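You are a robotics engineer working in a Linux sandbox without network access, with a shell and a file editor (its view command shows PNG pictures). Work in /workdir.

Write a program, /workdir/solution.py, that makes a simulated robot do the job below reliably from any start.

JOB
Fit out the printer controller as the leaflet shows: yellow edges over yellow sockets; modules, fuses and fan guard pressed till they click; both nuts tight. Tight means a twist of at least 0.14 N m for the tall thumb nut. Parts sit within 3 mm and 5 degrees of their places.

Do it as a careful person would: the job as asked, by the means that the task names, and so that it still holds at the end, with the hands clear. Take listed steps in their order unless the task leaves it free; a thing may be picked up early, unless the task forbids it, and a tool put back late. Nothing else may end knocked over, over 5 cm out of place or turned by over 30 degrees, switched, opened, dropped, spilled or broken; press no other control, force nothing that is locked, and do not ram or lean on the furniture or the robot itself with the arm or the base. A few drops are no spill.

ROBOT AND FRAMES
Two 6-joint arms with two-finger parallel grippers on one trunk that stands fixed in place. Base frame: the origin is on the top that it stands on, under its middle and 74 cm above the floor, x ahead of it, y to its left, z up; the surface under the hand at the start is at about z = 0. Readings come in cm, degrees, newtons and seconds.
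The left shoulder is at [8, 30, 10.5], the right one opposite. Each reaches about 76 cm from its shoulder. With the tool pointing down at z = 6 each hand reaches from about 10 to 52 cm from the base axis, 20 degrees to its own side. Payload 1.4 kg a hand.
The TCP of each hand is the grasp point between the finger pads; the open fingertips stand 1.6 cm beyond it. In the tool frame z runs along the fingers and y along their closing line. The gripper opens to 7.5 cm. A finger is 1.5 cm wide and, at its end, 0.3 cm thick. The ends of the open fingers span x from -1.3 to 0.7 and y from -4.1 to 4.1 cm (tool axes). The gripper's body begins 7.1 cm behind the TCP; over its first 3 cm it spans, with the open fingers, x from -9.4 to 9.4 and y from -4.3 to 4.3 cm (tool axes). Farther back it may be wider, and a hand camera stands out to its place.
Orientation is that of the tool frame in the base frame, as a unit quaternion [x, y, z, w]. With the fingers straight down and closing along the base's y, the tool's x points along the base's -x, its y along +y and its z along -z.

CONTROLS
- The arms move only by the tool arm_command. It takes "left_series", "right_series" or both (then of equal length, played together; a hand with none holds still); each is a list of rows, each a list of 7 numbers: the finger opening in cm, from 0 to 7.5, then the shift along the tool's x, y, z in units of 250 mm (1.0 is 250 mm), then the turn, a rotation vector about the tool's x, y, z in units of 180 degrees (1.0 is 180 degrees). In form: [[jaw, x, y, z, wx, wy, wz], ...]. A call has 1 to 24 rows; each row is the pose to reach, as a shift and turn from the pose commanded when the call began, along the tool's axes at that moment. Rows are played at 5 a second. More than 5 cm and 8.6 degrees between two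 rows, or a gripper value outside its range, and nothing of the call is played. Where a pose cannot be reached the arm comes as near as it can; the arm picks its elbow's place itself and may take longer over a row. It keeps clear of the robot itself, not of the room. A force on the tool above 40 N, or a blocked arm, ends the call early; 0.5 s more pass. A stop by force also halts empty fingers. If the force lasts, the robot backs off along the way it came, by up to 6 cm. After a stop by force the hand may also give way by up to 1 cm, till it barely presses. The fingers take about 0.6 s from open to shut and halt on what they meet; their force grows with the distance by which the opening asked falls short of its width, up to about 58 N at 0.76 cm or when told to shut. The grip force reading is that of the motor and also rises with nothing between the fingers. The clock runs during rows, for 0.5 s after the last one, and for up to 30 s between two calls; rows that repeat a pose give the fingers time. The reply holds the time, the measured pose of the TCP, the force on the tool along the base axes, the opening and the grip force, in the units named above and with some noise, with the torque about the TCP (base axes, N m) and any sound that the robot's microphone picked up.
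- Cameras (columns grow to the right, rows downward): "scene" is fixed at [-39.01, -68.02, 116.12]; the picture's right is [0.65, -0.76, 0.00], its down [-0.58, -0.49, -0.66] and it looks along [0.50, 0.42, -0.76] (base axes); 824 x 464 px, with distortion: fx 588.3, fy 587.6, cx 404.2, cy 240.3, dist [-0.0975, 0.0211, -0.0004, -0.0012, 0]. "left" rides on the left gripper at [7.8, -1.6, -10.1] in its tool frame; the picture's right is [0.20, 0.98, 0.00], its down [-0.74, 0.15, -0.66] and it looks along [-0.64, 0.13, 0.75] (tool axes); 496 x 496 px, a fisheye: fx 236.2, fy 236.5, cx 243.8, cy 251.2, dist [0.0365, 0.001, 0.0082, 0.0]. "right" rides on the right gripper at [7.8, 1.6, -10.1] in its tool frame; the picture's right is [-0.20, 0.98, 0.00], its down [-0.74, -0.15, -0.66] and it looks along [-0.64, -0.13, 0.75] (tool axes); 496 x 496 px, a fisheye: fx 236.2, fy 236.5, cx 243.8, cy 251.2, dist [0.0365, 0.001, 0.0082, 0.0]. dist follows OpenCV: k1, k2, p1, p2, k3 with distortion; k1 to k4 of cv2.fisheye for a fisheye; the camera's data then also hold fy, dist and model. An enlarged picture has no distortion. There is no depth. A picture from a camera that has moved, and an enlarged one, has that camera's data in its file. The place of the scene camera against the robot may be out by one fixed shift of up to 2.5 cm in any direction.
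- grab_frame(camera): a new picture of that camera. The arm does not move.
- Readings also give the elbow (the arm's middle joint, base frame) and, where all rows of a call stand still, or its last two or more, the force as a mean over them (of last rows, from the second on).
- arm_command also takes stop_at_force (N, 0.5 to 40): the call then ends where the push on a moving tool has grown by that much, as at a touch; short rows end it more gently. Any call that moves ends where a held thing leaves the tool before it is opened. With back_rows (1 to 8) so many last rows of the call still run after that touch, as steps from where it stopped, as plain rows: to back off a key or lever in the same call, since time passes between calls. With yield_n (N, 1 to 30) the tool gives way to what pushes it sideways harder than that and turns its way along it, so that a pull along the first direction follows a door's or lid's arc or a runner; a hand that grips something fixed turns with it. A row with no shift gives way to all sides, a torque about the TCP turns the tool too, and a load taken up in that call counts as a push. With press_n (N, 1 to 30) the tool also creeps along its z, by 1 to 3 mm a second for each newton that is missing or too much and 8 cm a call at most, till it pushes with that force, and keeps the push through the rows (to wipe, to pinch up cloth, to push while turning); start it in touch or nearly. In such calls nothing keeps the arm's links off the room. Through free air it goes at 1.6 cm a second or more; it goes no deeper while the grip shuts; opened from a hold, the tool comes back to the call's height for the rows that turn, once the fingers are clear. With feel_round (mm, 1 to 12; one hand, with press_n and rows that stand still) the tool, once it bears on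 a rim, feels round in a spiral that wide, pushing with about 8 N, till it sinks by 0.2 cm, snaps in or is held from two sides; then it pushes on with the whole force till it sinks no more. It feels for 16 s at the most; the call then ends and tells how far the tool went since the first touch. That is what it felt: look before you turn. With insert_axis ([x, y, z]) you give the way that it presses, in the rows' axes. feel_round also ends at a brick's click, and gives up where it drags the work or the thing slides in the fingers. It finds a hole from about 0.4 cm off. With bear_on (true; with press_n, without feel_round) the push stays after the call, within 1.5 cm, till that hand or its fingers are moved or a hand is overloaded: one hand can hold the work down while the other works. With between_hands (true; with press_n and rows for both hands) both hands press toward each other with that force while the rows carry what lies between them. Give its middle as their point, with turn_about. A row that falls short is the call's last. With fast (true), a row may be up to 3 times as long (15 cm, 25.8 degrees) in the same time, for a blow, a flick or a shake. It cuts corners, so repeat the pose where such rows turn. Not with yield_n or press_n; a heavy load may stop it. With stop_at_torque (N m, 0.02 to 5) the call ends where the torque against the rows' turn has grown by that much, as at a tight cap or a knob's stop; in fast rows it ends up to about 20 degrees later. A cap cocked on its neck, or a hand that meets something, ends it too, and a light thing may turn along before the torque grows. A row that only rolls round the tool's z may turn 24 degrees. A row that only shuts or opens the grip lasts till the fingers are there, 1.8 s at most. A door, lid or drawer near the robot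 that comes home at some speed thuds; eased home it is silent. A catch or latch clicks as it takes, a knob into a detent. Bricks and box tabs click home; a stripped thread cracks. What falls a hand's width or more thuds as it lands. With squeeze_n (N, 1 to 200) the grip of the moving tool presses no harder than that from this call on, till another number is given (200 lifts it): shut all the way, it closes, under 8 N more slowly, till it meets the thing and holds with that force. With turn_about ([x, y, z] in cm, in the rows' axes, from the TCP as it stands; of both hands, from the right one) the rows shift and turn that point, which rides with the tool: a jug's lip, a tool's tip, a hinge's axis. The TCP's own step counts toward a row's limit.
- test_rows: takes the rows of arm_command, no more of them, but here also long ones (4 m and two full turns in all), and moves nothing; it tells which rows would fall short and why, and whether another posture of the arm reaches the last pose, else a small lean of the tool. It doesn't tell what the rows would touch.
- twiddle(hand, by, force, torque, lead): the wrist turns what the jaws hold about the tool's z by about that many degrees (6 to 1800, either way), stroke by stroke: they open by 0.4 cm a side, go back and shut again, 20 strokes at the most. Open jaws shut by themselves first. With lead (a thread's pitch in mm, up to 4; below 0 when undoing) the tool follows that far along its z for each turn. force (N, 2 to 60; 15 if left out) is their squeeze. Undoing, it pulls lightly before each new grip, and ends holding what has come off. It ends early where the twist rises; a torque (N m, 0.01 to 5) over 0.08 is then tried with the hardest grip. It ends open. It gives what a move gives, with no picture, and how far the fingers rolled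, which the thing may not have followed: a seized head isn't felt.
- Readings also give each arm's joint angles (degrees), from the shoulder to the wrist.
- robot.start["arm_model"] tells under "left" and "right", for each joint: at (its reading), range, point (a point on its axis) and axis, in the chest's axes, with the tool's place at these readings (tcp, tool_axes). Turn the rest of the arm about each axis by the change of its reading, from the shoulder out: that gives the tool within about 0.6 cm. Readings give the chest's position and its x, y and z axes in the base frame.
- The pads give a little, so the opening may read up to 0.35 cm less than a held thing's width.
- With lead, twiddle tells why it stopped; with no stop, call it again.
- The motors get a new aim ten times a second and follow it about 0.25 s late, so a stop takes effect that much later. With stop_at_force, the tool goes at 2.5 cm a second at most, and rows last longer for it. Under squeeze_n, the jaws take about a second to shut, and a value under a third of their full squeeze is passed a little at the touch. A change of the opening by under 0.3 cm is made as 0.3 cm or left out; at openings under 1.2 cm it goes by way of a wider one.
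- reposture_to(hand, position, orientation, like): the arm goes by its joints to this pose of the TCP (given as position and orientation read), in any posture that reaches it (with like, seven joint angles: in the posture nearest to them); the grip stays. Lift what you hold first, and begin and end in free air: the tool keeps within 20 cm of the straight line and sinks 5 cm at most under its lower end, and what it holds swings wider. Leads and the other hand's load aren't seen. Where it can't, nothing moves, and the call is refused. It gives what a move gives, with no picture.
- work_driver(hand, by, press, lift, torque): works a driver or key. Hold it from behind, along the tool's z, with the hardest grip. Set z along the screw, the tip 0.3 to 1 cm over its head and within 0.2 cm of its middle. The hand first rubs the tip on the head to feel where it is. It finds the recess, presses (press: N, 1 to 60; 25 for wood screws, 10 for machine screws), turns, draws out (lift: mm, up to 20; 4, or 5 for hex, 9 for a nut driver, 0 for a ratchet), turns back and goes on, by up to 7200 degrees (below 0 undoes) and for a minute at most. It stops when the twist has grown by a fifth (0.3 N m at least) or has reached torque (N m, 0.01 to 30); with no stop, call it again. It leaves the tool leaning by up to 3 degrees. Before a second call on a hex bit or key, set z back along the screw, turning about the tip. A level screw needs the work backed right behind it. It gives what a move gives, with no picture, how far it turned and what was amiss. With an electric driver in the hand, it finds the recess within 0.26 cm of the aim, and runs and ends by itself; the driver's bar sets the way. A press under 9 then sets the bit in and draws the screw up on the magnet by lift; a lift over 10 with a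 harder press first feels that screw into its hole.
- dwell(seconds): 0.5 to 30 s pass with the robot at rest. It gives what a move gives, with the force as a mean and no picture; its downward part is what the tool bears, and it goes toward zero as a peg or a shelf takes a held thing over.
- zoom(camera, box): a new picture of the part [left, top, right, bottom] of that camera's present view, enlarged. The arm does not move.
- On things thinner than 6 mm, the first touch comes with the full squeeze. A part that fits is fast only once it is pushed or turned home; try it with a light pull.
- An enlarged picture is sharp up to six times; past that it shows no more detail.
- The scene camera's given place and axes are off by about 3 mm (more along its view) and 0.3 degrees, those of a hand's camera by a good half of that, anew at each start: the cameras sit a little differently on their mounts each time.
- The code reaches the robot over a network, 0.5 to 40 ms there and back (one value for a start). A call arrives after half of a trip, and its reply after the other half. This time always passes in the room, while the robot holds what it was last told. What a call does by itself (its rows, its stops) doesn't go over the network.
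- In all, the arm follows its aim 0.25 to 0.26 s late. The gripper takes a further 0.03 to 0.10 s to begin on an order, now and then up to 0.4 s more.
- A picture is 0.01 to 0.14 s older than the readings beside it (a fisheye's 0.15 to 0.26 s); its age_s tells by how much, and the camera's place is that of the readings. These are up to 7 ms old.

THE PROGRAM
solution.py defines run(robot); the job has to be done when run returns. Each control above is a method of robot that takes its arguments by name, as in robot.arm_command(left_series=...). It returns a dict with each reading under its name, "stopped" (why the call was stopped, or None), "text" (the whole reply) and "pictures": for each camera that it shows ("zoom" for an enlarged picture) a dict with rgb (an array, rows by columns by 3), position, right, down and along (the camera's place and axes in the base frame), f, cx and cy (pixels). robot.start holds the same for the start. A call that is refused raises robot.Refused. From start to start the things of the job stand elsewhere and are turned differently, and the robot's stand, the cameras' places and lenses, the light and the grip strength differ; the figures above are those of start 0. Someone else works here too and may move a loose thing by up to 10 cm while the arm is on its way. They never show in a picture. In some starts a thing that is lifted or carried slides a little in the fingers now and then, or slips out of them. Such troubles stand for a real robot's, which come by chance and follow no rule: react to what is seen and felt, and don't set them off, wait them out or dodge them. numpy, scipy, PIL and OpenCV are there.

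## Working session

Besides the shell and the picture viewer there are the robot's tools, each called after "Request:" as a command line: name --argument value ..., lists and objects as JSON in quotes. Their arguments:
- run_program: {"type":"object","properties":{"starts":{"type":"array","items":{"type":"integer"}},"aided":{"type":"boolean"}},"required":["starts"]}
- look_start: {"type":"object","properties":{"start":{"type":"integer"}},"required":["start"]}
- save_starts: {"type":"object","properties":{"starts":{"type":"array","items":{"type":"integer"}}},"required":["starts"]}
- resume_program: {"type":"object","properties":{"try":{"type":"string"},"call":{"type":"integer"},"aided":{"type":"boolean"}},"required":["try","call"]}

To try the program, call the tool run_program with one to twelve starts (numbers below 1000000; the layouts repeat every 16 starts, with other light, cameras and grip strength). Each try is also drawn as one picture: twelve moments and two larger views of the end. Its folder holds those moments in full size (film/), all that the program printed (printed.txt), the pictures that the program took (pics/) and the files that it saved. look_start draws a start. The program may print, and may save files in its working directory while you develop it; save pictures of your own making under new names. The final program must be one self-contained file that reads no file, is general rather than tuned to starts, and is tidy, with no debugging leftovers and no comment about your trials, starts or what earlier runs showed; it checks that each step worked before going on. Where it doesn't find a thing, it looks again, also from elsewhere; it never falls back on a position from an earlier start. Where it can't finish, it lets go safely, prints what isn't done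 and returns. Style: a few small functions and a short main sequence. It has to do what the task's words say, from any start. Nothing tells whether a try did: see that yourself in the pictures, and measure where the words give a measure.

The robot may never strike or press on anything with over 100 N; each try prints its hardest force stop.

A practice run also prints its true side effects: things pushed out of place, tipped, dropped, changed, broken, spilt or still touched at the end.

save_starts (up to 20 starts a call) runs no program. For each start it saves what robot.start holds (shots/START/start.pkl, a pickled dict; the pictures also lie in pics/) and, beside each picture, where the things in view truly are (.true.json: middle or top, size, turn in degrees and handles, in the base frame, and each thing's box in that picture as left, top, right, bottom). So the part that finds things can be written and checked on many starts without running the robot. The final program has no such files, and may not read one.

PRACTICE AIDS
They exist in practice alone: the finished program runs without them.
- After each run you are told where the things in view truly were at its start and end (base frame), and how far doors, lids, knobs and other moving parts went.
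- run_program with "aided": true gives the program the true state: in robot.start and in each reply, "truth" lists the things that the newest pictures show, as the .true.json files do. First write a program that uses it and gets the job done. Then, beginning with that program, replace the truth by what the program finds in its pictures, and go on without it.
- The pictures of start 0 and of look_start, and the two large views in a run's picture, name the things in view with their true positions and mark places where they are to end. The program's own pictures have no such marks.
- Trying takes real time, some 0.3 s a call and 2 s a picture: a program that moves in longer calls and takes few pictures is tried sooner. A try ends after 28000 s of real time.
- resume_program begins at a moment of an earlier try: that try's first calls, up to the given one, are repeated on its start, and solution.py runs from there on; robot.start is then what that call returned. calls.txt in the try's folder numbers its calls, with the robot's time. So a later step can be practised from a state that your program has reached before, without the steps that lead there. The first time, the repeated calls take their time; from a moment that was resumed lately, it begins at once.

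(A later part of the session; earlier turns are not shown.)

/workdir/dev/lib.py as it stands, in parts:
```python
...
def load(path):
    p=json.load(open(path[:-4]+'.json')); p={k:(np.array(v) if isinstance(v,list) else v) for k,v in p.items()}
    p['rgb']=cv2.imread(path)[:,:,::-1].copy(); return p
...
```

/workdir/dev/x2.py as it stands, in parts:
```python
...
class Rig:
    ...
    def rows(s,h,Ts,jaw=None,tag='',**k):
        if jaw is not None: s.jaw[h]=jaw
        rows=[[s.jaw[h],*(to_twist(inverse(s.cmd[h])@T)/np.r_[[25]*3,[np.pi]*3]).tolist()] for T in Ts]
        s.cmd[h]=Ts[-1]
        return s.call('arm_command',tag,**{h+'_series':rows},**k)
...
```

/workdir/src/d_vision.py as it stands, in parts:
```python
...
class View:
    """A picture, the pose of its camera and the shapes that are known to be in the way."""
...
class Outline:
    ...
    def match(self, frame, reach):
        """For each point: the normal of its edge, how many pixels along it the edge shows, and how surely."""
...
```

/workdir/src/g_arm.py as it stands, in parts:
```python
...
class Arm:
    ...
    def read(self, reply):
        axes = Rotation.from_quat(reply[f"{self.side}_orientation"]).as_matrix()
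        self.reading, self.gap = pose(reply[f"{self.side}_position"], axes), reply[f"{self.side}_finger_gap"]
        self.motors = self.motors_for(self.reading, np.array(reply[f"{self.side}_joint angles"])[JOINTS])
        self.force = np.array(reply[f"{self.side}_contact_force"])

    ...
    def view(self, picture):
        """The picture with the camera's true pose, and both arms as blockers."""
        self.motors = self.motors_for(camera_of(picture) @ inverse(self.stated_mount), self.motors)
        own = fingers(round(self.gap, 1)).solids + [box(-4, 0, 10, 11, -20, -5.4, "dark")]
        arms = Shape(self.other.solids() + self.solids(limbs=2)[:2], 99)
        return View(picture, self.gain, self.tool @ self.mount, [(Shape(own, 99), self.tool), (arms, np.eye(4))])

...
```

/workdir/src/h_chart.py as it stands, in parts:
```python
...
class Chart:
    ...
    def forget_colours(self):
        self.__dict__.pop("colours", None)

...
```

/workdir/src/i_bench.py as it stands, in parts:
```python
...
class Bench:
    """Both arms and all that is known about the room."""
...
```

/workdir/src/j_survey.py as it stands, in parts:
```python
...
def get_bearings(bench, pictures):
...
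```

```bash
cd /workdir; cat src/f_chain.py src/g_arm.py src/h_chart.py
```

```text
# ---------------------------------------------------------------- the chain of an arm's joints

JOINTS = [0, 1, 3, 4, 5, 6]


class Chain:
    """Kinematics of one arm: an upright axis, three parallel ones and a wrist of two that cross."""

    def __init__(self, model, chest):
        self.rest, self.limits = np.array(model["at"])[JOINTS], np.array(model["range"])[JOINTS]
        self.points, self.axes = np.array(model["point"])[JOINTS] + chest, unit(np.array(model["axis"])[JOINTS])
        self.rest_tool = frame_along(model["tool_axes"][2], model["tool_axes"][0], np.add(model["tcp"], chest))
        self.wrist = self.points[5] + self.axes[5] * ((self.points[4] - self.points[5]) @ self.axes[5])

    def motions(self, joints):
        """How each link has moved from the rest posture."""
        changes = np.moveaxis(joints - self.rest, -1, 0)
        return list(itertools.accumulate(map(turn, self.axes, changes, self.points), np.matmul))

    def tool(self, joints):
        return self.motions(joints)[-1] @ self.rest_tool

    def solve(self, tool):
        """The joint angles for a pose of the tool, whatever their limits; NaN where it is too far away."""
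        (base, shoulder, elbow, pitch), (upright, level) = self.points[:4], self.axes[:2]
        motion, pointing = tool @ inverse(self.rest_tool), self.axes[5]
        first = swing(upright, self.wrist - base, moved(motion, self.wrist) - base)
        motion = turn(upright, -first, base) @ motion
        aim = motion[..., :3, :3] @ pointing
        lean = swing(level, pointing, aim)
        fifth = swing(self.axes[4], pointing, (turn(level, -lean) @ motion)[..., :3, :3] @ pointing)
        reach = moved(motion, self.wrist) - moved(turn(level, lean), self.wrist - pitch) - shoulder
        upper, lower = elbow - shoulder, pitch - elbow
        cosine = (length(reach) ** 2 - upper @ upper - lower @ lower) / (2 * length(upper) * length(lower))
        third = np.degrees(np.arccos(np.where(abs(cosine) < 1, cosine, np.nan))) - swing(level, upper, lower)
        second = swing(level, upper + moved(turn(level, third), lower), reach)
        rolled = (turn(self.axes[4], -fifth) @ turn(level, -lean) @ motion)[..., :3, :3] @ level
        changes = np.stack([first, second, third, lean - second - third, fifth, swing(pointing, level, rolled)], -1)
        return (self.rest + changes + 180) % 360 - 180

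    def slack(self, joints):
        """Degrees left to the nearest joint limit."""
        return np.nan_to_num(np.minimum(joints - self.limits[:, 0], self.limits[:, 1] - joints).min(-1), nan=-180)
# ---------------------------------------------------------------- an arm with its hand and camera

TIP, DOWN = 1.6, turn(Y, 180)
ROW_UNITS = np.repeat([25, np.pi], 3)
FINGER = [(-5.6, -7.0, 0.62, 0.39, 2.59), (-0.97, -2.8, 0.57, 0.07, 0.74), (TIP, -0.58, 0.58, 0.0, 0.3)]  # z, x range, y range


class Setback(Exception):
    """Something went otherwise than planned, and the step has to be taken up again."""


@functools.cache
def fingers(gap, spacing=0.5):
    solids = []
    for side in (1, -1):
        rings = [box((x0 + x1) / 2, side * (gap + y0 + y1) / 2, x1 - x0, y1 - y0, z, z, "dark")[0] for z, x0, x1, y0, y1 in FINGER]
        solids += [(low, high, "dark") for low, high in itertools.pairwise(rings)]
    return Shape(solids, spacing)


def camera_of(picture):
    return frame_along(picture["along"], picture["right"], picture["position"])


def gain_of(picture):
    """The factors that give the mat its usual colour."""
    rgb = picture["rgb"].reshape(-1, 3) / 255
    mat = rgb[(rgb[:, 2] > 1.3 * rgb[:, 0]) & (rgb[:, 2] > 0.1)]
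    return MAT / np.median(mat, 0) if len(mat) > 500 else np.ones(3)


class Arm:
    """Its motors' angles differ from the true ones by offsets; every pose here is meant to be a true one."""

    def __init__(self, robot, side):
        self.robot, self.side, self.other = robot, side, None
        self.chain = Chain(robot.start["arm_model"][side], np.round(robot.start["chest position"], 1))
        picture = robot.start["pictures"][side]
        self.gain, self.offsets = gain_of(picture), np.zeros(6)
        self.mount = self.stated_mount = inverse(self.chain.rest_tool) @ camera_of(picture)
        self.lens = View(picture, self.gain, np.eye(4))
        self.read(robot.start)
        self.opening, self.load, self.held = self.gap, None, None
        self.limbs = self.measure_limbs()

    def measure_limbs(self):
        """Lines with a radius that enclose all but the fingers: (link, start, end, radius) in the rest posture."""
        base, shoulder, elbow, pitch, yaw, _ = self.chain.points
        hand = [((-4.4, 0, -16), (-4.4, 0, -10), 4), ((-7.3, -3, -7.8), (-7.3, 3, -7.8), 2.4), ((-1.5, -3, -7.8), (-1.5, 3, -7.8), 2.4),
                ((1, 0, -12), self.mount[:3, 3] - 2 * Z, 1.6), (self.mount[:3, 3], self.mount[:3, 3] + (1, 0, -2), 2.3)]
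        return [(0, base * (1, 1, 0), shoulder, 5), (1, shoulder, elbow, 4.5), (2, elbow + 3 * Z, pitch, 5.5), (3, pitch, yaw, 4),
                (4, yaw, self.chain.wrist, 4)] + [(5, *moved(self.chain.rest_tool, ends), radius) for *ends, radius in hand]

    def read(self, reply):
        axes = Rotation.from_quat(reply[f"{self.side}_orientation"]).as_matrix()
        self.reading, self.gap = pose(reply[f"{self.side}_position"], axes), reply[f"{self.side}_finger_gap"]
        self.motors = self.motors_for(self.reading, np.array(reply[f"{self.side}_joint angles"])[JOINTS])
        self.force = np.array(reply[f"{self.side}_contact_force"])

    def motors_for(self, reading, roughly):
        motors = self.chain.solve(reading)
        return motors if abs(motors - roughly).max() < 2 else roughly

    @property
    def tool(self):
        return self.tool_at(self.motors)

    def tool_at(self, motors):
        return self.chain.tool(motors + self.offsets)

    def solve(self, tool):
        return self.chain.solve(tool) - self.offsets

    def slack(self, tool):
        """Degrees that the joints have to spare at a pose, a nearly straight elbow counting as a limit."""
        motors = self.solve(tool)
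        return np.minimum(self.chain.slack(motors), np.nan_to_num(motors[..., 2], nan=-180) - 12)

    def spheres(self, motors, opening=None):
        """Centres and radii that cover the moving links, the fingers and the load, for each posture."""
        motions, centres, radii = self.chain.motions(motors + self.offsets), [], []
        for link, start, end, radius in self.limbs[1:]:
            count = int(length(end - start) / radius) + 2
            centres.append(moved(motions[link], np.linspace(start, end, count)))
            radii += [radius] * count
        points = fingers(round(self.width if opening is None else opening, 1), 0.9)
        points = np.concatenate([points.corners, points.points])
        if self.load and opening is None:
            points = np.concatenate([points, moved(self.held, self.load.shape.points[:: len(self.load.shape.points) // 60])])
        centres.append(moved(motions[-1] @ self.chain.rest_tool, points))
        return np.concatenate(centres, -2), np.array(radii + [0] * len(points))

    @property
    def width(self):
        return self.gap if self.load else self.opening

    def solids(self, motors=None, limbs=None):
        motions = self.chain.motions((self.motors if motors is None else motors) + self.offsets)
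        solids = [bar(*moved(motions[link], [start, end]), radius) for link, start, end, radius in self.limbs[:limbs]]
        return solids + placed(motions[-1] @ self.chain.rest_tool, fingers(round(self.width, 1)).solids)

    def call(self, control, **arguments):
        reply = getattr(self.robot, control)(**arguments)
        self.read(reply)
        self.other.read(reply)
        return reply

    def play(self, postures, still=2, **options):
        """Takes the motors through some postures, and gives the robot's words about it."""
        readings, base, words = self.chain.tool(np.array([*postures] + [postures[-1]] * still)), self.reading, ""
        for chunk in np.array_split(readings, len(readings) // 23 + 1):
            rows = [[self.opening, *row] for row in (to_twist(inverse(base) @ chunk) / ROW_UNITS).tolist()]
            reply = self.call("arm_command", **{f"{self.side}_series": rows}, **options)
            base, words = chunk[-1], words + reply["text"]
            if reply["stopped"]:
                raise Setback(reply["stopped"])
        return words

    def steps(self, corners, step=4.5):
        """Postures along straight joint moves, as far apart as two rows may be."""
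        fine = np.concatenate([np.linspace(start, end, 60) for start, end in itertools.pairwise(corners)])
        distances, angles = apart(self.chain.tool(fine[:-1]), self.chain.tool(fine[1:]))
        progress = np.r_[0, np.cumsum(np.maximum(distances / step, angles / 7.6))]
        marks = np.linspace(0, progress[-1], int(progress[-1]) + 2)[1:]
        return np.column_stack([np.interp(marks, progress, joint) for joint in fine.T])

    def line(self, start, end):
        """Postures for a straight move of the tool, or None if it can't be made."""
        tools = np.array([between(start, end, share) for share in np.linspace(0, 1, 6)[1:]])
        return list(self.solve(tools)) if self.chain.slack(self.solve(tools)).min() > 0.5 else None

    def slide(self, tool, step=2.5, **options):
        line = self.line(self.tool, tool)
        if line is None:
            raise Setback("the arm can't make a move")
        return self.play(self.steps([self.motors, *line], step), **options)

    def settle(self, tool, within=0.1, tries=3, point=TIP * Z, step=1.0):
        """Slides to a pose, and again while friction leaves a point of the tool short of it."""
        for _ in range(tries):
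            self.slide(tool, step, still=1)
            if length(moved(self.tool, point) - moved(tool, point)) < within:
                break

    def grip(self, opening):
        self.opening = float(np.clip(opening, 0, 7.5))
        self.call("arm_command", **{f"{self.side}_series": [[self.opening, 0, 0, 0, 0, 0, 0]] * 2})

    def view(self, picture):
        """The picture with the camera's true pose, and both arms as blockers."""
        self.motors = self.motors_for(camera_of(picture) @ inverse(self.stated_mount), self.motors)
        own = fingers(round(self.gap, 1)).solids + [box(-4, 0, 10, 11, -20, -5.4, "dark")]
        arms = Shape(self.other.solids() + self.solids(limbs=2)[:2], 99)
        return View(picture, self.gain, self.tool @ self.mount, [(Shape(own, 99), self.tool), (arms, np.eye(4))])

    def wide_view(self):
        return self.view(self.robot.grab_frame(camera=self.side)["pictures"][self.side])

    def close_view(self, point, radius):
        local, size = moved(inverse(self.tool @ self.mount), point), len(self.lens.rgb)
        half = np.clip(self.lens.focal * np.arctan(radius / length(local)), size / 12, size / 2.5)
        middle = np.clip(self.lens.project(local), half, size - half)
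        box_ = [int(edge) for edge in (*(middle - half), *(middle + half))]
        return self.view(self.robot.zoom(camera=self.side, box=box_)["pictures"]["zoom"])

    def find_fingers(self):
        """Corrects the camera's mount by where the fingers show."""
        view = self.close_view(moved(self.tool, -Z), 6)
        view.blockers = []
        seen = fit(view, fingers(round(self.gap, 2), 0.1), self.tool, 0.3, (0.15, 0.01))
        if seen.share > 0.15 and apart(seen.frame, self.tool)[0] < 0.5:
            self.mount = inverse(seen.frame) @ view.camera
# ---------------------------------------------------------------- a chart of the bench top

CHART_CELL, CHART_COARSE = 0.25, 4
CHANNELS = ("blue", "red", "green", "yellow", "teal", "dull")


def disc_sum(image, radius):
    """The square cm of something within a radius of each cell."""
    disc = length(grid(2 * int(radius / CHART_CELL) + 1, CHART_CELL)) <= radius
    return cv2.filter2D(image.astype(np.float32), -1, disc.astype(np.float32) * CHART_CELL ** 2)


def sight_quality(eye, points):
    """Above 1 where a camera is near and steep enough over points to show small parts."""
    rays = eye - points
    return 90 * rays[..., 2] ** 2 / length(rays) ** 3


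class Chart:
    """The bench as seen from above, pieced together from wide pictures."""

    def __init__(self):
        x, y = np.meshgrid(np.arange(1, 65, CHART_CELL), np.arange(-74, 74, CHART_CELL), indexing="ij")
        self.points = np.dstack([x, y, np.full(x.shape, 0.6)])
        self.rgb, self.quality = np.full(self.points.shape, MAT, np.float32), np.zeros(x.shape)
        self.ignored = np.zeros(x.shape, bool)

    def add(self, view):
        coarse = self.points[::CHART_COARSE, ::CHART_COARSE]
        shown = view.shows(coarse) & (angle_between(coarse - view.eye, view.camera[:3, 2]) < 57)
        shown = np.kron(cv2.erode(shown.astype(np.uint8), np.ones((3, 3))), np.ones((CHART_COARSE,) * 2))
        quality = sight_quality(view.eye, self.points) * shown
        newer = quality > np.clip(0.8 * self.quality, 0.4, 1.5)
        self.rgb[newer], self.quality[newer] = view.sample(view.pixels(self.points), 1)[newer], quality[newer]
        self.forget_colours()

    def near(self, point, radius):
        return length(self.points[..., :2] - point[:2]) < radius

    def clear(self, point, radius):
        self.rgb[self.near(point, radius)] = MAT
        self.forget_colours()

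    def forget_colours(self):
        self.__dict__.pop("colours", None)

    def colours(self):
        alike = dict(zip(COLOURS, np.moveaxis(likeness(self.rgb, RANGES), -1, 0)))
        ground = np.max([alike[name] for name in ("mat", "wood", "pink")], 0)
        alike["dull"] = np.max([alike[name] for name in ("dark", "grey", "light")], 0)
        found = {name: (alike[name] > 0.4) & (alike[name] > ground) for name in (*CHANNELS, "board")}
        found["dull"] &= ~np.any([found[name] for name in CHANNELS[:-1]], 0)
        found["dull"] = cv2.morphologyEx(found["dull"].astype(np.uint8), cv2.MORPH_OPEN, np.ones((3, 3))) > 0
        found["taken"] = np.any(list(found.values()), 0) | (alike["pink"] > 0.4) | (self.quality == 0)
        return found

    def peaks(self, image, blur, least):
        """The cells where a blurred image has its peaks."""
        image = cv2.GaussianBlur(image.astype(np.float32), (0, 0), blur / CHART_CELL)
        return np.nonzero((image >= cv2.dilate(image, np.ones((13, 13)))) & (image > least))

    def spots(self, kind):
        """Where something of a kind may lie, as (misfit, point), the likeliest first."""
        shown = {name: self.colours[name] & ~self.ignored for name in CHANNELS}
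        telling, size = next(iter(kind.looks.items()))
        cells = self.peaks(shown[telling], 0.45 * np.sqrt(size), 0.08)
        misfit = sum((np.sqrt(abs(disc_sum(shown[name], 2.5)[cells])) - np.sqrt(kind.looks.get(name, 0))) ** 2 for name in CHANNELS)
        if kind is not LID:
            misfit += 0.2 * (disc_sum(shown["dull"], 5) - disc_sum(shown["dull"], 3.2))[cells]
        return sorted(((bad, point) for bad, point in zip(misfit, self.points[cells]) if bad < 5), key=lambda spot: spot[0])

    def room_at(self, points):
        """How far points are from anything that lies on the bench."""
        room = cv2.distanceTransform((~(self.colours["taken"] | self.ignored)).astype(np.uint8), cv2.DIST_L2, 5) * CHART_CELL
        cells = ((points[..., :2] - self.points[0, 0, :2]) / CHART_CELL).astype(int)
        return room[cells[..., 0], cells[..., 1]]
```

```bash
cd /workdir; cat src/i_bench.py src/j_survey.py dev/lib.py dev/x2.py solution.py; ls runs runs/005_start0 pics | head -80
```

```text
# ---------------------------------------------------------------- the bench, and getting about over it

CRUISE, FAR = 7.5, 51.5  # the height that clears all parts; where tall things may begin


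class Bench:
    """Both arms and all that is known about the room."""

    def __init__(self, robot):
        self.arms = [Arm(robot, side) for side in ("left", "right")]
        self.arms[0].other, self.arms[1].other = self.arms[::-1]
        self.chart, self.random = Chart(), np.random.default_rng(0)
        self.board, self.leaflet, self.sightings, self.fitted, self.hints = None, None, [], [], {}

    def fixtures(self, floor=0.0, visiting=None):
        """Solids to keep clear of. The far end of the bench is open only about a point that is to be visited."""
        solids = [box(0, 0, 400, 400, -10, floor, "wood"), rod(0, 0, 11, 0, 8, "dark"), box(-7, 0, 20, 9, 0, 90, "dark"),
                  box(90, 0, 40, 400, 0, 90, "grey")]
        lanes = [(0, 400)] if visiting is None or visiting[0] < FAR - 14 else [(visiting[1] + side * 115, 200) for side in (1, -1)]
        solids += [box(FAR + 20, y, 40, wide, 0, 22, "grey") for y, wide in lanes]
        if self.leaflet is None:
            return solids + [box(FAR + 15, 0, 40, 400, 0, 12, "grey")]
        return solids + placed(self.leaflet, [(*[np.array([(0, y, 0), (19.5, y, 0), (13.5, y, 26.7)])[::-1] for y in (-21.2, 21.2)], "light")])

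    def gaps(self, arm, postures, solids, opening=None):
        """For each posture, how far the arm stays from the solids. Its upper arm may be low."""
        centres, radii = arm.spheres(np.asarray(postures), opening)
        return (Shape(solids, 99).clearance(centres) - radii)[..., 3:].min(-1)

    def folded(self, arm, postures):
        """Whether the hand comes near its own base or upper arm."""
        centres, radii = arm.spheres(np.asarray(postures))
        own = np.concatenate([centres[..., :5, :], np.broadcast_to(arm.limbs[0][1], centres[..., :1, :].shape)], -2)
        return (length(centres[..., 19:, None, :] - own[..., None, :, :]) - radii[19:, None]).min((-1, -2)) < 6

    def route(self, arm, start, goal, visiting=None):
        """Corners of a clear way between two postures, or None."""
        solids = self.fixtures(CRUISE - 1.5, visiting) + arm.other.solids()
        margin = min(1.5, self.gaps(arm, [start, goal], solids).min() - 0.3)

        def clear(corners):
            postures = np.concatenate([np.linspace(a, b, int(abs(a - b).max() / 4) + 2) for a, b in itertools.pairwise(corners)])
            return (self.gaps(arm, postures, solids).min() > margin and arm.chain.slack(postures).min() > 0
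                    and not self.folded(arm, postures[1:-1]).any())

        ways = [[start, goal]]
        for wander in np.linspace(0.1, 1.5, 120):
            lift = wander * (self.random.normal(size=6) * (12, 10, 10, 18, 18, 8) - (0, 25, 0, 15, 0, 0))
            shares = np.sort(self.random.uniform(-0.2, 1.2, self.random.integers(1, 3))).clip(0, 1)
            ways.append([start, *(start + share * (goal - start) + lift for share in shares), goal])
        return next(filter(clear, ways), None)

    def travel(self, arm, tool, lead_in=0.0, visiting=None):
        """Goes to a pose by a clear way; the last cm of it, the lead-in, run along the tool."""
        entry = tool @ pose(-lead_in * Z)
        last = arm.line(entry, tool)
        here = arm.tool[:3, 3]
        way = last and self.route(arm, arm.motors, arm.solve(entry), here if visiting is None or here[0] > visiting[0] else visiting)
        if not way:
            raise Setback("no clear way")
        arm.play(arm.steps(way + last))

    def park(self, arm):
        """Draws an arm back to its own side, out of the other's way."""
        x, y, _ = arm.chain.points[0]
        tool = pose((x + 21, 1.33 * y, 22)) @ turn(Z, 25 * np.sign(y)) @ turn(Y, 140)
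        if apart(arm.tool, tool)[0] > 3:
            self.travel(arm, tool)

    def viewpoints(self, arm, points, distances, count=4000):
        """Reachable poses of the tool that each have one of the points in clear view."""
        points = np.reshape(points, (-1, 3))[self.random.integers(len(np.reshape(points, (-1, 3))), size=count)]
        backs = unit(self.random.normal(size=(count, 3)) * (0.45, 0.45, 0) + Z)
        eyes = points + backs * self.random.uniform(*distances, (count, 1))
        tools = frame_along(-backs, self.random.normal(size=(count, 3)), eyes) @ turn(X, -26) @ inverse(arm.mount)
        tools = tools[arm.slack(tools) > 5]
        postures = arm.solve(tools)
        solids = self.fixtures(CRUISE) + arm.other.solids()
        return tools[:600][(self.gaps(arm, postures[:600], solids) > 1.5) & ~self.folded(arm, postures[:600])]

    def effort(self, arm, tools):
        """About how many seconds it takes to get to poses."""
        return length((arm.solve(tools) - arm.motors) * (1.2, 1, 1, 1, 1, 1)) / 40

    def go_to_best(self, arm, tools, costs):
        for tool in tools[np.argsort(costs)[:4]]:
            if self.route(arm, arm.motors, arm.solve(tool), arm.tool[:3, 3]):
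                return self.travel(arm, tool)
        raise Setback("nowhere to look from")
# ---------------------------------------------------------------- getting to know the bench

def board_shape(bench):
    """The board with all that has been fitted to it."""
    return board_with(tuple(bench.fitted))


@functools.cache
def board_with(steps):
    solids = [solid for kind, place in steps for solid in placed(pose(place), kind.shape.solids)]
    return Shape(BOARD.solids + solids, 0.15)


def calibrate(bench, arm, sighting, focus):
    """Takes a sighting of the board in, and finds the board's pose and the joints' offsets that explain all so far."""
    bench.sightings.append((arm, arm.motors, inverse(arm.tool) @ sighting.frame, pose(focus)))

    def misses(values):
        board, result = pose((*values[:2], 0)) @ turn(Z, values[2]), [values[3:] / 3]
        for each, offsets in zip(bench.arms, values[3:].reshape(2, 6)):
            entries = [entry[1:] for entry in bench.sightings if entry[0] is each]
            if entries:
                motors, seen, foci = map(np.array, zip(*entries))
                twists = to_twist(inverse(board @ foci) @ each.chain.tool(motors + offsets) @ seen @ foci)
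                result.append((twists / np.repeat([0.15, 0.008], 3)).ravel())
        return np.concatenate(result)

    start = np.r_[sighting.frame[:2, 3], swing(Z, X, sighting.frame[:3, 0]), bench.arms[0].offsets, bench.arms[1].offsets]
    values = least_squares(misses, start, loss="soft_l1", f_scale=2, xtol=1e-5).x
    bench.board = pose((*values[:2], 0)) @ turn(Z, values[2])
    bench.arms[0].offsets, bench.arms[1].offsets = values[3:].reshape(2, 6)


def sweep(bench, until=lambda: False):
    """Takes wide pictures, each from where it shows the most that is still unseen, till the chart is whole."""
    chart = bench.chart
    points, unseen = chart.points[::12, ::12], lambda: (chart.quality[::12, ::12] < 1) & ~chart.ignored[::12, ::12]
    for arm in bench.arms:
        bench.park(arm.other)
        distance, rival = (length(points[..., :2] - each.chain.points[0, :2]) for each in (arm, arm.other))
        own = (distance < rival + 8) & (distance > 9) & (distance < 66)
        for _ in range(6):
            wanted = points[own & unseen()]
            if until() or len(wanted) < 12:
                break
            tools = bench.viewpoints(arm, wanted, (26, 44))
            cameras = tools @ arm.mount
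            local = unit(moved(inverse(cameras), wanted))
            shown = (local[..., 2] > 0.58) & (local[..., 1] < 0.4 * abs(local[..., 0]) - 0.2)
            gains = (shown & (sight_quality(cameras[:, None, :3, 3], wanted) > 1.1)).sum(1)
            if gains.max(initial=0) < 8:
                break
            bench.go_to_best(arm, tools, -gains / (6 + bench.effort(arm, tools)))
            chart.add(bench_view(bench, arm))


def bench_view(bench, arm):
    """A wide picture, less what the leaflet and the hand's load hide."""
    view = arm.wide_view()
    if bench.leaflet is not None:
        view.blockers.append((LEAFLET, bench.leaflet))
    if arm.load:
        view.blockers.append((arm.load.shape, arm.tool @ arm.held))
    return view


def rough_board(bench):
    """The middle of the greenest patch of the chart, if that can be the circuit board."""
    green = disc_sum(bench.chart.colours["board"] & (bench.chart.points[..., 0] < FAR - 5), 8)
    return bench.chart.points[green > 0.97 * green.max()].mean(0) if green.max() > 30 else None


def sight_board(bench, arm, centre):
    view = arm.close_view(centre, 16)
    guesses = pose((*centre[:2], 0)) @ turns(36) if bench.board is None else [bench.board]
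    seen = track(view, BOARD, guesses, 7, leeway=(3, 8), tries=4)
    starts = [seen.frame @ nudge for nudge in (np.eye(4), pose(0.5 * Y), pose(-0.5 * Y))]
    seen = max((fit(view, BOARD, start, 0.3, (1, 4)) for start in starts), key=lambda sighting: sighting.weight)
    if seen.share > 0.4:
        calibrate(bench, arm, seen, (0, 0, PCB_TOP))
    return seen.share > 0.4


def study_board(bench, arm, centre, views=4):
    """Looks at the board in postures that differ as much as may be."""
    bench.park(arm.other)
    postures, good = [], 0
    while good < views and len(postures) < 3 * views:
        centre = centre if bench.board is None else bench.board[:3, 3]
        tools = bench.viewpoints(arm, centre, (22, 36))
        novelty = np.min([length(arm.solve(tools) - earlier) for earlier in postures] + [np.full(len(tools), 90)], 0)
        bench.go_to_best(arm, tools, bench.effort(arm, tools) - novelty / 18)
        postures.append(arm.motors)
        good += sight_board(bench, arm, centre)
    if good < 2:
        raise Setback("the board can't be made out")


def find_leaflet(bench):
    """It stands somewhere behind the board."""
    middle = moved(bench.board, (25, 0, 10))
    arm = min(bench.arms, key=lambda each: length(each.chain.points[0] - middle))
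    bench.park(arm.other)
    for _ in range(4):
        eyes = (20, middle[1], 38) + bench.random.normal(size=(3000, 3)) * (5, 10, 4)
        tools = frame_along(middle - eyes, bench.random.normal(size=(3000, 3)), eyes) @ turn(X, -28) @ inverse(arm.mount)
        tools = tools[(arm.slack(tools) > 5) & (length(eyes - middle) > 42)]
        tools = tools[bench.gaps(arm, arm.solve(tools), bench.fixtures(CRUISE) + arm.other.solids()) > 2]
        bench.go_to_best(arm, tools, bench.effort(arm, tools))
        view = arm.close_view(middle, 40)
        guesses = pose(middle - LEAFLET.centre * (1, 0, 0) - middle[2] * Z) @ turn(Z, np.arange(-12, 13, 4))
        seen = fit(view, LEAFLET, track(view, LEAFLET, guesses, 16, leeway=(8, 10), tries=3).frame, 1.5, (8, 10))
        if seen.share > 0.35 and abs(seen.frame[2, 3]) < 2 and angle_between(seen.frame[:3, 2], Z) < 8:
            bench.leaflet = pose((*seen.frame[:2, 3], 0)) @ turn(Z, swing(Z, Y, seen.frame[:3, 1]))
            return


def get_bearings(bench, pictures):
    for arm in bench.arms:
        bench.chart.add(arm.view(pictures[arm.side]))
        arm.find_fingers()
    if rough_board(bench) is None:
        sweep(bench, lambda: rough_board(bench) is not None)
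    centre = rough_board(bench)
    if centre is None:
        raise Setback("the board isn't to be seen")
    for arm in sorted(bench.arms, key=lambda each: length(each.chain.points[0] - centre)):
        study_board(bench, arm, centre)
    find_leaflet(bench)
    bench.chart = Chart()
    sweep(bench)
import glob,os,sys,pickle,time,json
for _f in sorted(glob.glob('/workdir/src/*.py')): exec(compile(open(_f).read(),_f,'exec'))
np.set_printoptions(precision=3,suppress=True,linewidth=200)
def shot(s): return pickle.load(open(f'/workdir/shots/{s}/start.pkl','rb'))
def truth(s):
    out=[]
    for c in ('scene','left','right'):
        for t in json.load(open(f'/workdir/shots/{s}/pics/000_{c}.true.json'))['things']:
            if not any(t['name']==o['name'] and t['centre']==o['centre'] for o in out): out.append(t)
    return out
def load(path):
    p=json.load(open(path[:-4]+'.json')); p={k:(np.array(v) if isinstance(v,list) else v) for k,v in p.items()}
    p['rgb']=cv2.imread(path)[:,:,::-1].copy(); return p
def show(ims,name='m',cols=None):
    cols=cols or len(ims); H=max(i.shape[0] for i in ims); W=max(i.shape[1] for i in ims)
    ims=[np.pad(i,((0,H-i.shape[0]+2),(0,W-i.shape[1]+2),(0,0))) for i in ims]; ims+=[ims[0]*0]*(-len(ims)%cols)
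    cv2.imwrite(f'/workdir/pics/{name}.png',np.vstack([np.hstack(ims[i:i+cols]) for i in range(0,len(ims),cols)])[:,:,::-1])
def plot(x,ys,title='',size=(300,220),line=False):
    im=np.full((size[1],size[0],3),255,np.uint8); x=np.asarray(x,float); ys=np.atleast_2d(np.asarray(ys,float))
    x0,x1,y0,y1=x.min(),x.max(),np.nanmin(ys),np.nanmax(ys); f=lambda a,b:(int(10+(a-x0)/(x1-x0+1e-9)*(size[0]-20)),int(size[1]-10-(b-y0)/(y1-y0+1e-9)*(size[1]-35)))
    cv2.line(im,f(x0,0),f(x1,0),(180,)*3); cv2.line(im,f(0,y0),f(0,y1),(180,)*3)
    for y,c in zip(ys,[(200,0,0),(0,0,200),(0,150,0),(0,0,0),(200,120,0),(160,0,160)]):
        for i,(a,b) in enumerate(zip(x,y)):
            if np.isfinite(b):
                cv2.circle(im,f(a,b),2,c,-1)
                if line and i: cv2.line(im,f(x[i-1],y[i-1]),f(a,b),c)
    cv2.putText(im,'%s x %.2f..%.2f y %.2f..%.2f'%(title,x0,x1,y0,y1),(2,12),0,.38,(0,0,0)); return im
def view_of(p,gain=1.,blockers=()):
    if isinstance(p,str): p=load(p)
    return View(p,gain,frame_along(p['along'],p['right'],p['position']),blockers)
def draw(v,items,size=None,crop=None):
    im=(255*np.clip(v.rgb,0,1)**.7).astype(np.uint8)
    for (sh,T),c in zip(items,[(255,0,255),(0,255,255),(255,255,0),(0,255,0)]*9):
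        for u in np.round(v.pixels(moved(T,Outline(v,sh,T,3000).points))).astype(int): im[u[1],u[0]]=c; im[u[1]+1,u[0]]=(255,255,255)
    if crop:
        sh,T=items[0]; C=moved(T,sh.centre); r=int(min(400,crop*sh.radius*v.focal/length(C-v.eye))); c=np.clip(v.pixels(C),0,495).astype(int)+r
        im=np.pad(im,((r,r),(r,r),(0,0)))[c[1]-r:c[1]+r,c[0]-r:c[0]+r]
    return cv2.resize(im,(size,size),interpolation=cv2.INTER_AREA) if size else im
def label(im,t): im=im.copy(); cv2.putText(im,t,(2,11),0,.38,(0,0,0),3); cv2.putText(im,t,(2,11),0,.38,(255,255,255)); return im
from lib import *
DOWN=np.diag([-1.,1,-1,1])
class Rig:
    def __init__(s,robot):
        s.r=robot; s.log=[]; s.last=robot.start; s.t0=time.time()
        s.ch={h:Chain(robot.start['arm_model'][h],np.array([0,0,10.5])) for h in ('left','right')}
        s.cmd={h:s.read(h) for h in s.ch}; s.jaw={h:7.5 for h in s.ch}
        pickle.dump({k:v for k,v in robot.start.items() if k!='pictures'},open('start.pkl','wb'))
    def read(s,h,r=None):
        r=r or s.last; return pose(r[h+'_position'],Rotation.from_quat(r[h+'_orientation']).as_matrix())
    def call(s,name,tag='',**k):
        t=time.time()
        try: r=getattr(s.r,name)(**k)
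        except s.r.Refused as e:
            print('REFUSED',name,e); s.log.append(dict(name=name,tag=tag,refused=str(e))); return None
        d={a:b for a,b in r.items() if a!='pictures'}
        d['pics']={c:{a:b for a,b in p.items() if a!='rgb'} for c,p in r.get('pictures',{}).items()}
        s.log.append(dict(name=name,tag=tag,args=k,reply=d,real=time.time()-t,cmd=dict(s.cmd)))
        if 'left_position' in r: s.last=r
        return r
    def rows(s,h,Ts,jaw=None,tag='',**k):
        if jaw is not None: s.jaw[h]=jaw
        rows=[[s.jaw[h],*(to_twist(inverse(s.cmd[h])@T)/np.r_[[25]*3,[np.pi]*3]).tolist()] for T in Ts]
        s.cmd[h]=Ts[-1]
        return s.call('arm_command',tag,**{h+'_series':rows},**k)
    def line(s,h,T,step=4.,still=0,**k):
        d,a=apart(s.cmd[h],T); n=int(max(1,np.ceil(d/step),np.ceil(a/8)))
        return s.rows(h,[between(s.cmd[h],T,(i+1)/n) for i in range(n)]+[T]*still,**k)
    def joint(s,h,T,**k):
        c=s.ch[h]; a,b=c.solve(s.cmd[h]),c.solve(T); assert c.slack(b)>0,b
        for n in range(1,200):
            P=c.tool(a+np.linspace(0,1,n+1)[:,None]*(b-a)); d,g=apart(P[:-1],P[1:])
            if d.max()<4.5 and g.max()<8: break
        P=list(P[1:])
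        while P: r=s.rows(h,P[:24],**k); P=P[24:]
        return r
    def sync(s,h,T):
        r=s.call('reposture_to',hand=h,position=T[:3,3].tolist(),orientation=Rotation.from_matrix(T[:3,:3]).as_quat().tolist()); s.cmd[h]=T; return r
    def save(s):
        pickle.dump(s.log,open('log.pkl','wb')); print('real',round(time.time()-s.t0),len(s.log),os.getcwd())
import sys; sys.path.insert(0,'/workdir/dev')
from x2 import *
def run(robot):
    x=Rig(robot)
    try: go(x)
    finally: x.save()
def go(x):
    rng=np.random.default_rng(0)
    for h,p in (('left',(38,46,9)),('right',(34,-46,9))):
        x.line(h,pose(p)@DOWN@turn(Y,-15),still=2)
        for j in (7.5,4,1.5):
            x.rows(h,[x.cmd[h]]*4,jaw=j,tag='jaw')
            x.call('zoom','finger',camera=h,box=[110,140,370,400])
            if j<7: x.call('zoom','finger',camera=h,box=[175,170,305,300])
    h='left'; T0=pose((30,10,9))@DOWN; c=x.ch[h]
    x.line(h,T0,still=1)
    for i in range(24):
        mode=i%2
        goal=moved(T0,(0,0,1.6))+rng.normal(size=3)*.25
        for it in range(4):
            e=goal-moved(x.read(h),(0,0,1.6))
            x.log[-1].setdefault('errs',[]).append((i,mode,it,e))
            if it==3: break
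            if mode==0: T=pose(e)@x.cmd[h]
            else:
                q=c.solve(x.cmd[h]); J=(moved(c.tool(q+.1*np.eye(6)[:3]),(0,0,1.6))-moved(c.tool(q),(0,0,1.6)))/.1
                q[:3]+=np.linalg.solve(J.T,e); T=c.tool(q)@inverse(c.tool(c.solve(x.cmd[h])))@x.cmd[h]
            x.line(h,T,still=1)
    for i in range(24):
        x.line(h,pose((0,.03*(1 if i<12 else -1),0))@x.cmd[h],tag='ramp')
pics:
m.png
m2.png
scenes0.png
scenes1.png
scenes2.png
scenes3.png

runs:
002_start0
003_start0
004_start0
005_start0
006_start0
008_start0
008_start16
008_start32
009_start0
010_start0
010_start19

runs/005_start0:
calls.txt
film
film.png
log.pkl
pics
printed.txt
solution.py
```

View /workdir/start0/pics/000_scene.png

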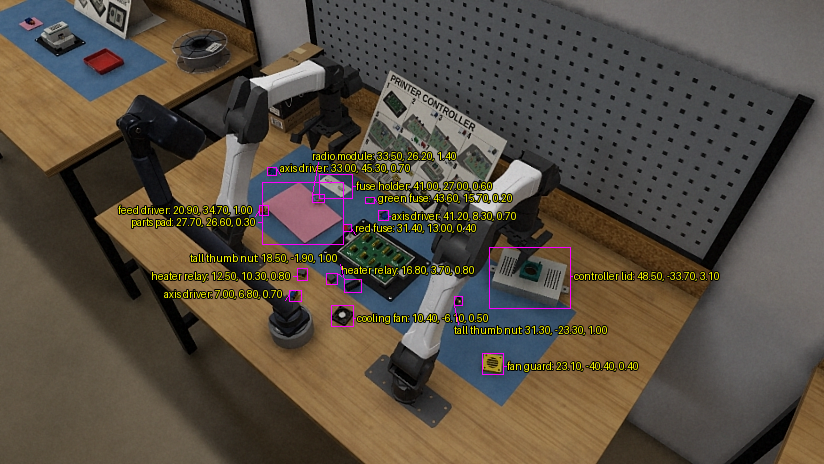

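```bash
cd /workdir; df -h . /tmp | cat; du -sh runs shots; ls runs/010_start0/pics | head -20; head -30 runs/010_start0/calls.txt | cut -c1-200; cat shots/0/pics/000_scene.true.json | head -c 1500; cat dev/v1.py
```

```text
Filesystem      Size  Used Avail Use% Mounted on
/dev/vda        252G  1.7G   80G   3% /
/dev/vda        252G  1.7G   80G   3% /
182M	runs
121M	shots
000_left.json
000_left.png
000_right.json
000_right.png
000_scene.json
000_scene.png
003_zoom.json
003_zoom.png
006_zoom.json
006_zoom.png
007_zoom.json
007_zoom.png
009_zoom.json
009_zoom.png
010_zoom.json
010_zoom.png
013_zoom.json
013_zoom.png
016_zoom.json
016_zoom.png
1 2.0 s arm_command
2 3.3 s arm_command
3 3.3 s zoom
4 5.0 s arm_command
5 5.0 s zoom
6 5.0 s zoom
7 6.6 s arm_command
8 6.6 s zoom
9 6.6 s zoom
10 8.5 s arm_command
11 9.8 s arm_command
12 9.8 s zoom
13 11.4 s arm_command
14 11.4 s zoom
15 11.4 s zoom
16 12.9 s arm_command
17 12.9 s zoom
18 12.9 s zoom
19 15.7 s arm_command
20 16.6 s arm_command
21 17.5 s arm_command
22 18.4 s arm_command
23 19.4 s arm_command
24 20.3 s arm_command
25 21.2 s arm_command
26 22.1 s arm_command
27 23.0 s arm_command
28 23.9 s arm_command
29 24.9 s arm_command
30 25.8 s arm_command
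{"time_s": 0.0, "things": [{"name": "controller lid", "centre": [48.5, -33.7, 3.1], "size": [20.4, 11.4, 6.2], "yaw": 110.0, "tilt": 0, "foot_top_z": [0.0, 6.2], "box": [489, 247, 570, 308]}, {"name": "cooling fan", "centre": [10.4, -6.1, 0.5], "size": [4.0, 4.0, 1.0], "yaw": -170.0, "tilt": 0, "foot_top_z": [0.0, 1.0], "box": [331, 305, 353, 326]}, {"name": "axis driver", "centre": [7.0, 6.8, 0.7], "size": [1.5, 2.0, 2.3], "yaw": 106.0, "tilt": 100, "foot_top_z": [-0.2, 1.7], "box": [289, 290, 301, 301]}, {"name": "axis driver", "centre": [41.2, 8.3, 0.7], "size": [1.5, 2.0, 2.3], "yaw": -105.0, "tilt": 100, "foot_top_z": [-0.2, 1.7], "box": [378, 210, 388, 220]}, {"name": "axis driver", "centre": [33.0, 45.3, 0.7], "size": [1.5, 2.0, 2.3], "yaw": -69.0, "tilt": 100, "foot_top_z": [-0.2, 1.7], "box": [267, 167, 276, 175]}, {"name": "feed driver", "centre": [20.9, 34.7, 1.0], "size": [1.5, 2.0, 2.3], "yaw": -177.0, "tilt": 103, "foot_top_z": [-0.3, 2.2], "box": [259, 205, 268, 215]}, {"name": "heater relay", "centre": [16.8, 3.7, 0.8], "size": [1.6, 1.9, 2.4], "yaw": -5.0, "tilt": 90, "foot_top_z": [0.0, 1.6], "box": [326, 273, 337, 284]}, {"name": "heater relay", "centre": [12.5, 10.3, 0.8], "size": [1.6, 1.9, 2.4], "yaw": -154.0, "tilt": 90, "foot_top_z": [0.0, 1.6], "box": [297, 268, 307, 280]}, {"name": "radio module", "centre": [33.5, 26.2, 1.4], "size": [2.4, 2.9, 1.5], "yaw": 63.0, "tilt": 0, "foot_top_z": [0.6, 2.1], "box": [312, 194, 324, 202]}, {"name": "red fuse", from lib import *
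I=np.eye(4)[None]; S2=turn(Z,np.array([0,180.])); rng=np.random.default_rng(0)
K=dict(driver=(driver_solids('blue'),I),relay=(relay_solids(),I),radio=(radio_solids(),I),fuse=(None,S2),nut=(nut_solids(),turn(Z,np.arange(0,360,10.))),guard=(guard_solids(),np.r_[S2,S2@turn(X,180,(0,0,.395))]),fan=(fan_solids(),turn(Z,np.arange(0,360,90.))))
ims=[]; FS={c:Shape(fuse_solids(c)) for c in('green','red')}
for n in sys.argv[1:]:
    P,files,Ms=pickle.load(open(f'/workdir/dev/{n}1.pkl','rb')); sym=K[n][1]
    if n!='fuse': sh=Shape(K[n][0])
    for j,(f,M) in enumerate(zip(files,Ms)):
        if n=='fuse': sh=FS['green' if j<4 else 'red']
        v=view_of(f); T=v.camera@M; t=time.time()
        r=search(v,sh,moved(T,sh.centre)+rng.uniform(-.35,.35,3),sym); F,s=r.frame,r.share; t=time.time()-t
        d,a=apart(F@sym,T); k=a.argmin(); print(n,f[-12:-9],'%.2f col %.2f d %.2f a %.1f t %.1f | ref %.2f'%(s,colour_odds(v,sh,F).mean(),d[k],a[k],t,fit(v,sh,T,.02).share))
        ims.append(label(draw(v,[(sh,F)],200,1.1),'%s %.2f'%(f[-12:-9],s)))
show(ims,cols=8)
```

```bash
cd /workdir; cat > dev/build.py <<'EOF'
"""build.py [final | EXTRA.py ...]: src/*.py -> solution.py, with the tracing hook unless final."""
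import glob,sys
parts=[open(f).read().strip('\n') for f in sorted(glob.glob('/workdir/src/*.py'))]
args=sys.argv[1:]
if args!=['final']: parts+=[open('/workdir/dev/'+f).read() for f in ['hook.py']+args]
text='\n\n\n'.join(parts)+'\n'
compile(text,'solution.py','exec'); open('/workdir/solution.py','w').write(text); print(text.count('\n'),'lines')
EOF
cat > dev/hook.py <<'EOF'
# ================================================================ development hook
import os, pickle, time, traceback, sys, io
np.set_printoptions(precision=2, suppress=True, linewidth=200)
class Dev: calls=0; t=0.; depth=0; file=None; cases=[]; truth={}; bench=None; cpu=0.; offset=0
def log(*a):
    if Dev.file is None: Dev.file=open('log.txt','w',buffering=1)
    print('%4d %6.1f'%(Dev.calls,Dev.t),'  '*Dev.depth,*a,file=Dev.file)
def fmt(v):
    if isinstance(v,Arm): return v.side
    if isinstance(v,Kind): return v.name
    if isinstance(v,Sighting): return '<%s share %.2f n %d>'%(fmt(v.frame),v.share,v.count)
    if isinstance(v,np.ndarray):
        if v.shape==(4,4): return '[%.2f %.2f %.2f z(%.2f %.2f %.2f) x(%.2f %.2f %.2f)]'%(*v[:3,3],*v[:3,2],*v[:3,0])
        return str(v) if v.size<8 else 'array%s'%(v.shape,)
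    if isinstance(v,(tuple,list)): return '('+', '.join(fmt(e) for e in v[:6])+')'
    if isinstance(v,float): return '%.2f'%v
    if isinstance(v,(int,str,bool,type(None),np.bool_)): return str(v)
    return ''
class Proxy:
    def __init__(s,robot): s.robot=robot; s.start=robot.start; s.Refused=robot.Refused; s.note(robot.start)
    def note(s,r):
        for c,p in r.get('pictures',{}).items(): p['file']='%s/pics/%03d_%s.png'%(os.getcwd(),Dev.calls,c)
        Dev.t=r.get('t',Dev.t)
    def __getattr__(s,name):
        def call(**k):
            t=time.process_time()-Dev.cpu
            try: r=getattr(s.robot,name)(**k)
            except s.Refused as e: log('REFUSED',name,e); raise
            Dev.calls+=1; s.note(r); Dev.cpu=time.process_time()
            if name not in('zoom','grab_frame'):
                side=k.get('hand') or ('left' if 'left_series' in k else 'right'); rows=k.get(side+'_series',[[0]])
                words=r['text'].split('\n')[0] if 'left_position' in r else r['text']
                log('.',name[:3],side[0],len(rows),{a:b for a,b in k.items() if 'series' not in a and a!='hand'} or '','jaw %.2f gap %.2f grip %.0f'%(rows[-1][0],r[side+'_finger_gap'],r[side+'_grip_force']),
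                    'p',np.array(r[side+'_position']),'F',np.round(r[side+'_contact_force']).astype(int),'cpu %.1f'%t if t>.5 else '',words_of(r))
            return r
        return call
def words_of(r):
    import re
    lines=[l for l in r['text'].split('\n') if not re.match(r'\s*(t|left|right|chest)[_ :]',l)]
    return re.sub(r'\s+',' ',' | '.join(lines))[:400]
def shape_name(sh):
    for k in KINDS:
        if k.shape is sh: return k.name
    return 'board' if sh is BOARD else 'leaflet' if sh is LEAFLET else sh.solids
def trace(name,owner=None):
    f=getattr(owner,name) if owner else globals()[name]
    def g(*a,**k):
        log(name,*[fmt(v) for v in a],*['%s=%s'%(n,fmt(v)) for n,v in k.items()]); Dev.depth+=1
        try: r=f(*a,**k)
        except Setback as e: log('SETBACK',e); raise
        finally: Dev.depth-=1
        if r is not None: log('=',name,fmt(r))
        return r
    setattr(owner,name,g) if owner else globals().__setitem__(name,g)
def record(name):
    f=globals()[name]
    def g(view,shape,*a,**k):
        if getattr(Dev,'inside',0): return f(view,shape,*a,**k)
        Dev.inside=1
        try: r=f(view,shape,*a,**k)
        finally: Dev.inside=0
        n=shape_name(shape)
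        with open('cases.pkl','ab') as out:
            pickle.dump(dict(fn=name,call=Dev.calls,file=view.file,gain=view.gain,camera=view.camera,blockers=[(b.solids,T) for b,T in view.blockers],shape=n,args=a,kw=k,frame=r.frame,share=r.share,count=r.count),out)
        log('~',name,n if isinstance(n,str) else 'shape',fmt(r))
        return r
    globals()[name]=g
_init=View.__init__
def _view_init(s,picture,gain,*a,**k): _init(s,picture,gain,*a,**k); s.file=picture.get('file'); s.gain=gain
View.__init__=_view_init
for _n in ('fit','track','search'): record(_n)
TRACED='get_bearings sweep study_board find_leaflet'.split()
class Pk(pickle.Pickler):
    def persistent_id(s,o):
        if isinstance(o,Kind): return ('kind',o.name)
        if isinstance(o,Proxy): return ('robot',)
        if type(o).__module__==Bench.__module__ and not isinstance(o,type):
            if id(o) in s.seen: return ('ref',id(o))
            s.seen[id(o)]=o; return ('obj',id(o),type(o).__name__)
def save_bench(bench,name):
    if isinstance(bench.chart.__dict__.get('colours'),dict): bench.chart.forget_colours()
    with open(name,'wb') as f:
        p=Pk(f); p.seen={}; p.dump(bench); done=set()
        while len(done)<len(p.seen):
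            for i,o in list(p.seen.items()):
                if i not in done: done.add(i); p.dump((i,o.__dict__))
def load_bench(name,robot):
    objs={}
    class U(pickle.Unpickler):
        def persistent_load(s,k):
            if k[0]=='kind': return next(x for x in KINDS if x.name==k[1])
            if k[0]=='robot': return robot
            if k[0]=='obj': objs[k[1]]=object.__new__(globals()[k[2]])
            return objs[k[1]]
    with open(name,'rb') as f:
        u=U(f); bench=u.load()
        while True:
            try: i,d=u.load()
            except EOFError: return bench
            objs[i].__dict__.update(d)
def dev_run(robot,body):
    for n in TRACED:
        if '.' in n: trace(n.split('.')[1],globals()[n.split('.')[0]])
        elif n in globals(): trace(n)
    t=time.time()
    try: body(Proxy(robot))
    except Exception: log(traceback.format_exc()); print('CRASH',traceback.format_exc()[-300:])
    print(os.path.basename(os.getcwd()),'t %.0f real %.0f calls %d'%(Dev.t,time.time()-t,Dev.calls))
EOF
cat > dev/r_survey.py <<'EOF'
def body(robot):
    bench=Bench(robot)
    try: get_bearings(bench,robot.start['pictures'])
    finally:
        save_bench(bench,'bench.pkl'); log('board',fmt(bench.board),'leaflet',fmt(bench.leaflet),*[a.offsets for a in bench.arms])
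def run(robot): dev_run(robot,body)
EOF
python dev/build.py r_survey.py; python - <<'EOF'
import pickle
s=pickle.load(open('/workdir/shots/0/start.pkl','rb')); print(s['text'][:1500]); print(s.keys())
l=pickle.load(open('/workdir/runs/010_start0/log.pkl','rb')); print(l[0]['reply']['text'])
EOF
```

```text
1220 lines
t: 0.0
left_position: [39.94, 29.64, 12.11]
left_orientation: [-0.005, 1.0, -0.004, 0.004]
left_contact_force: [0.5, 0.2, 0.4]
left_moment: [-0.05, 0.01, -0.02]
left_finger_gap: 7.5
left_grip_force: 0.0
left_joint angles: [0.3, 24.6, 0.0, 75.4, 79.6, 89.5, 0.7]
left_elbow: [19.0, 29.9, 34.51]
right_position: [39.97, -29.65, 13.07]
right_orientation: [0.004, 1.0, 0.004, 0.004]
right_contact_force: [-0.5, 0.0, -0.4]
right_moment: [-0.01, -0.02, 0.04]
right_finger_gap: 7.5
right_grip_force: 0.1
right_joint angles: [0.3, 24.9, 0.0, 72.8, 81.8, 89.6, 0.8]
right_elbow: [19.11, -29.91, 34.5]
chest position: [-0.01, -0.03, 10.5]
chest axes: [[1.0, 0.0, 0.0], [0.0, 1.0, 0.0], [0.0, 0.0, 1.0]]
dict_keys(['stopped', 'text', 't', 'left_position', 'left_orientation', 'left_contact_force', 'left_moment', 'left_finger_gap', 'left_grip_force', 'left_joint angles', 'left_elbow', 'right_position', 'right_orientation', 'right_contact_force', 'right_moment', 'right_finger_gap', 'right_grip_force', 'right_joint angles', 'right_elbow', 'chest position', 'chest axes', 'pictures', 'arm_model'])
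t: 2.0
left_position: [37.99, 45.78, 8.91]
left_orientation: [-0.004, 0.992, 0.001, 0.124]
left_contact_force: [1.7, 1.6, 0.1]
left_mean force: [2.31, 1.27, 0.47]
left_moment: [-0.02, 0.0, 0.02]
left_finger_gap: 7.5
left_grip_force: 0.1
left_joint angles: [-26.1, 15.5, 0.0, 94.3, 57.3, 83.9, -25.0]
left_elbow: [14.09, 33.99, 35.89]
right_position: [39.98, -29.63, 13.08]
right_orientation: [0.004, 1.0, 0.004, 0.004]
right_contact_force: [-0.1, 0.2, -0.6]
right_mean force: [-0.42, -0.04, -0.09]
right_moment: [0.0, 0.01, -0.02]
right_finger_gap: 7.5
right_grip_force: 0.0
right_joint angles: [0.3, 24.9, 0.0, 72.8, 81.8, 89.6, 0.8]
right_elbow: [19.11, -29.91, 34.5]
left joints allow a turn about the tool's z of: [90.0, -150.0]
chest position: [-0.01, -0.03, 10.5]
chest axes: [[1.0, 0.0, 0.0], [0.0, 1.0, 0.0], [0.0, 0.0, 1.0]]
```

```bash
cd /workdir; sed -i "s/if not re.match(r'\\\\s\*(t|left|right|chest)\[_ :\]',l)\]/if not re.match(r'\\\\s*(t|left|right|chest)[_ :]',l)]/" dev/hook.py; python dev/build.py r_survey.py
```

```text
1220 lines
```

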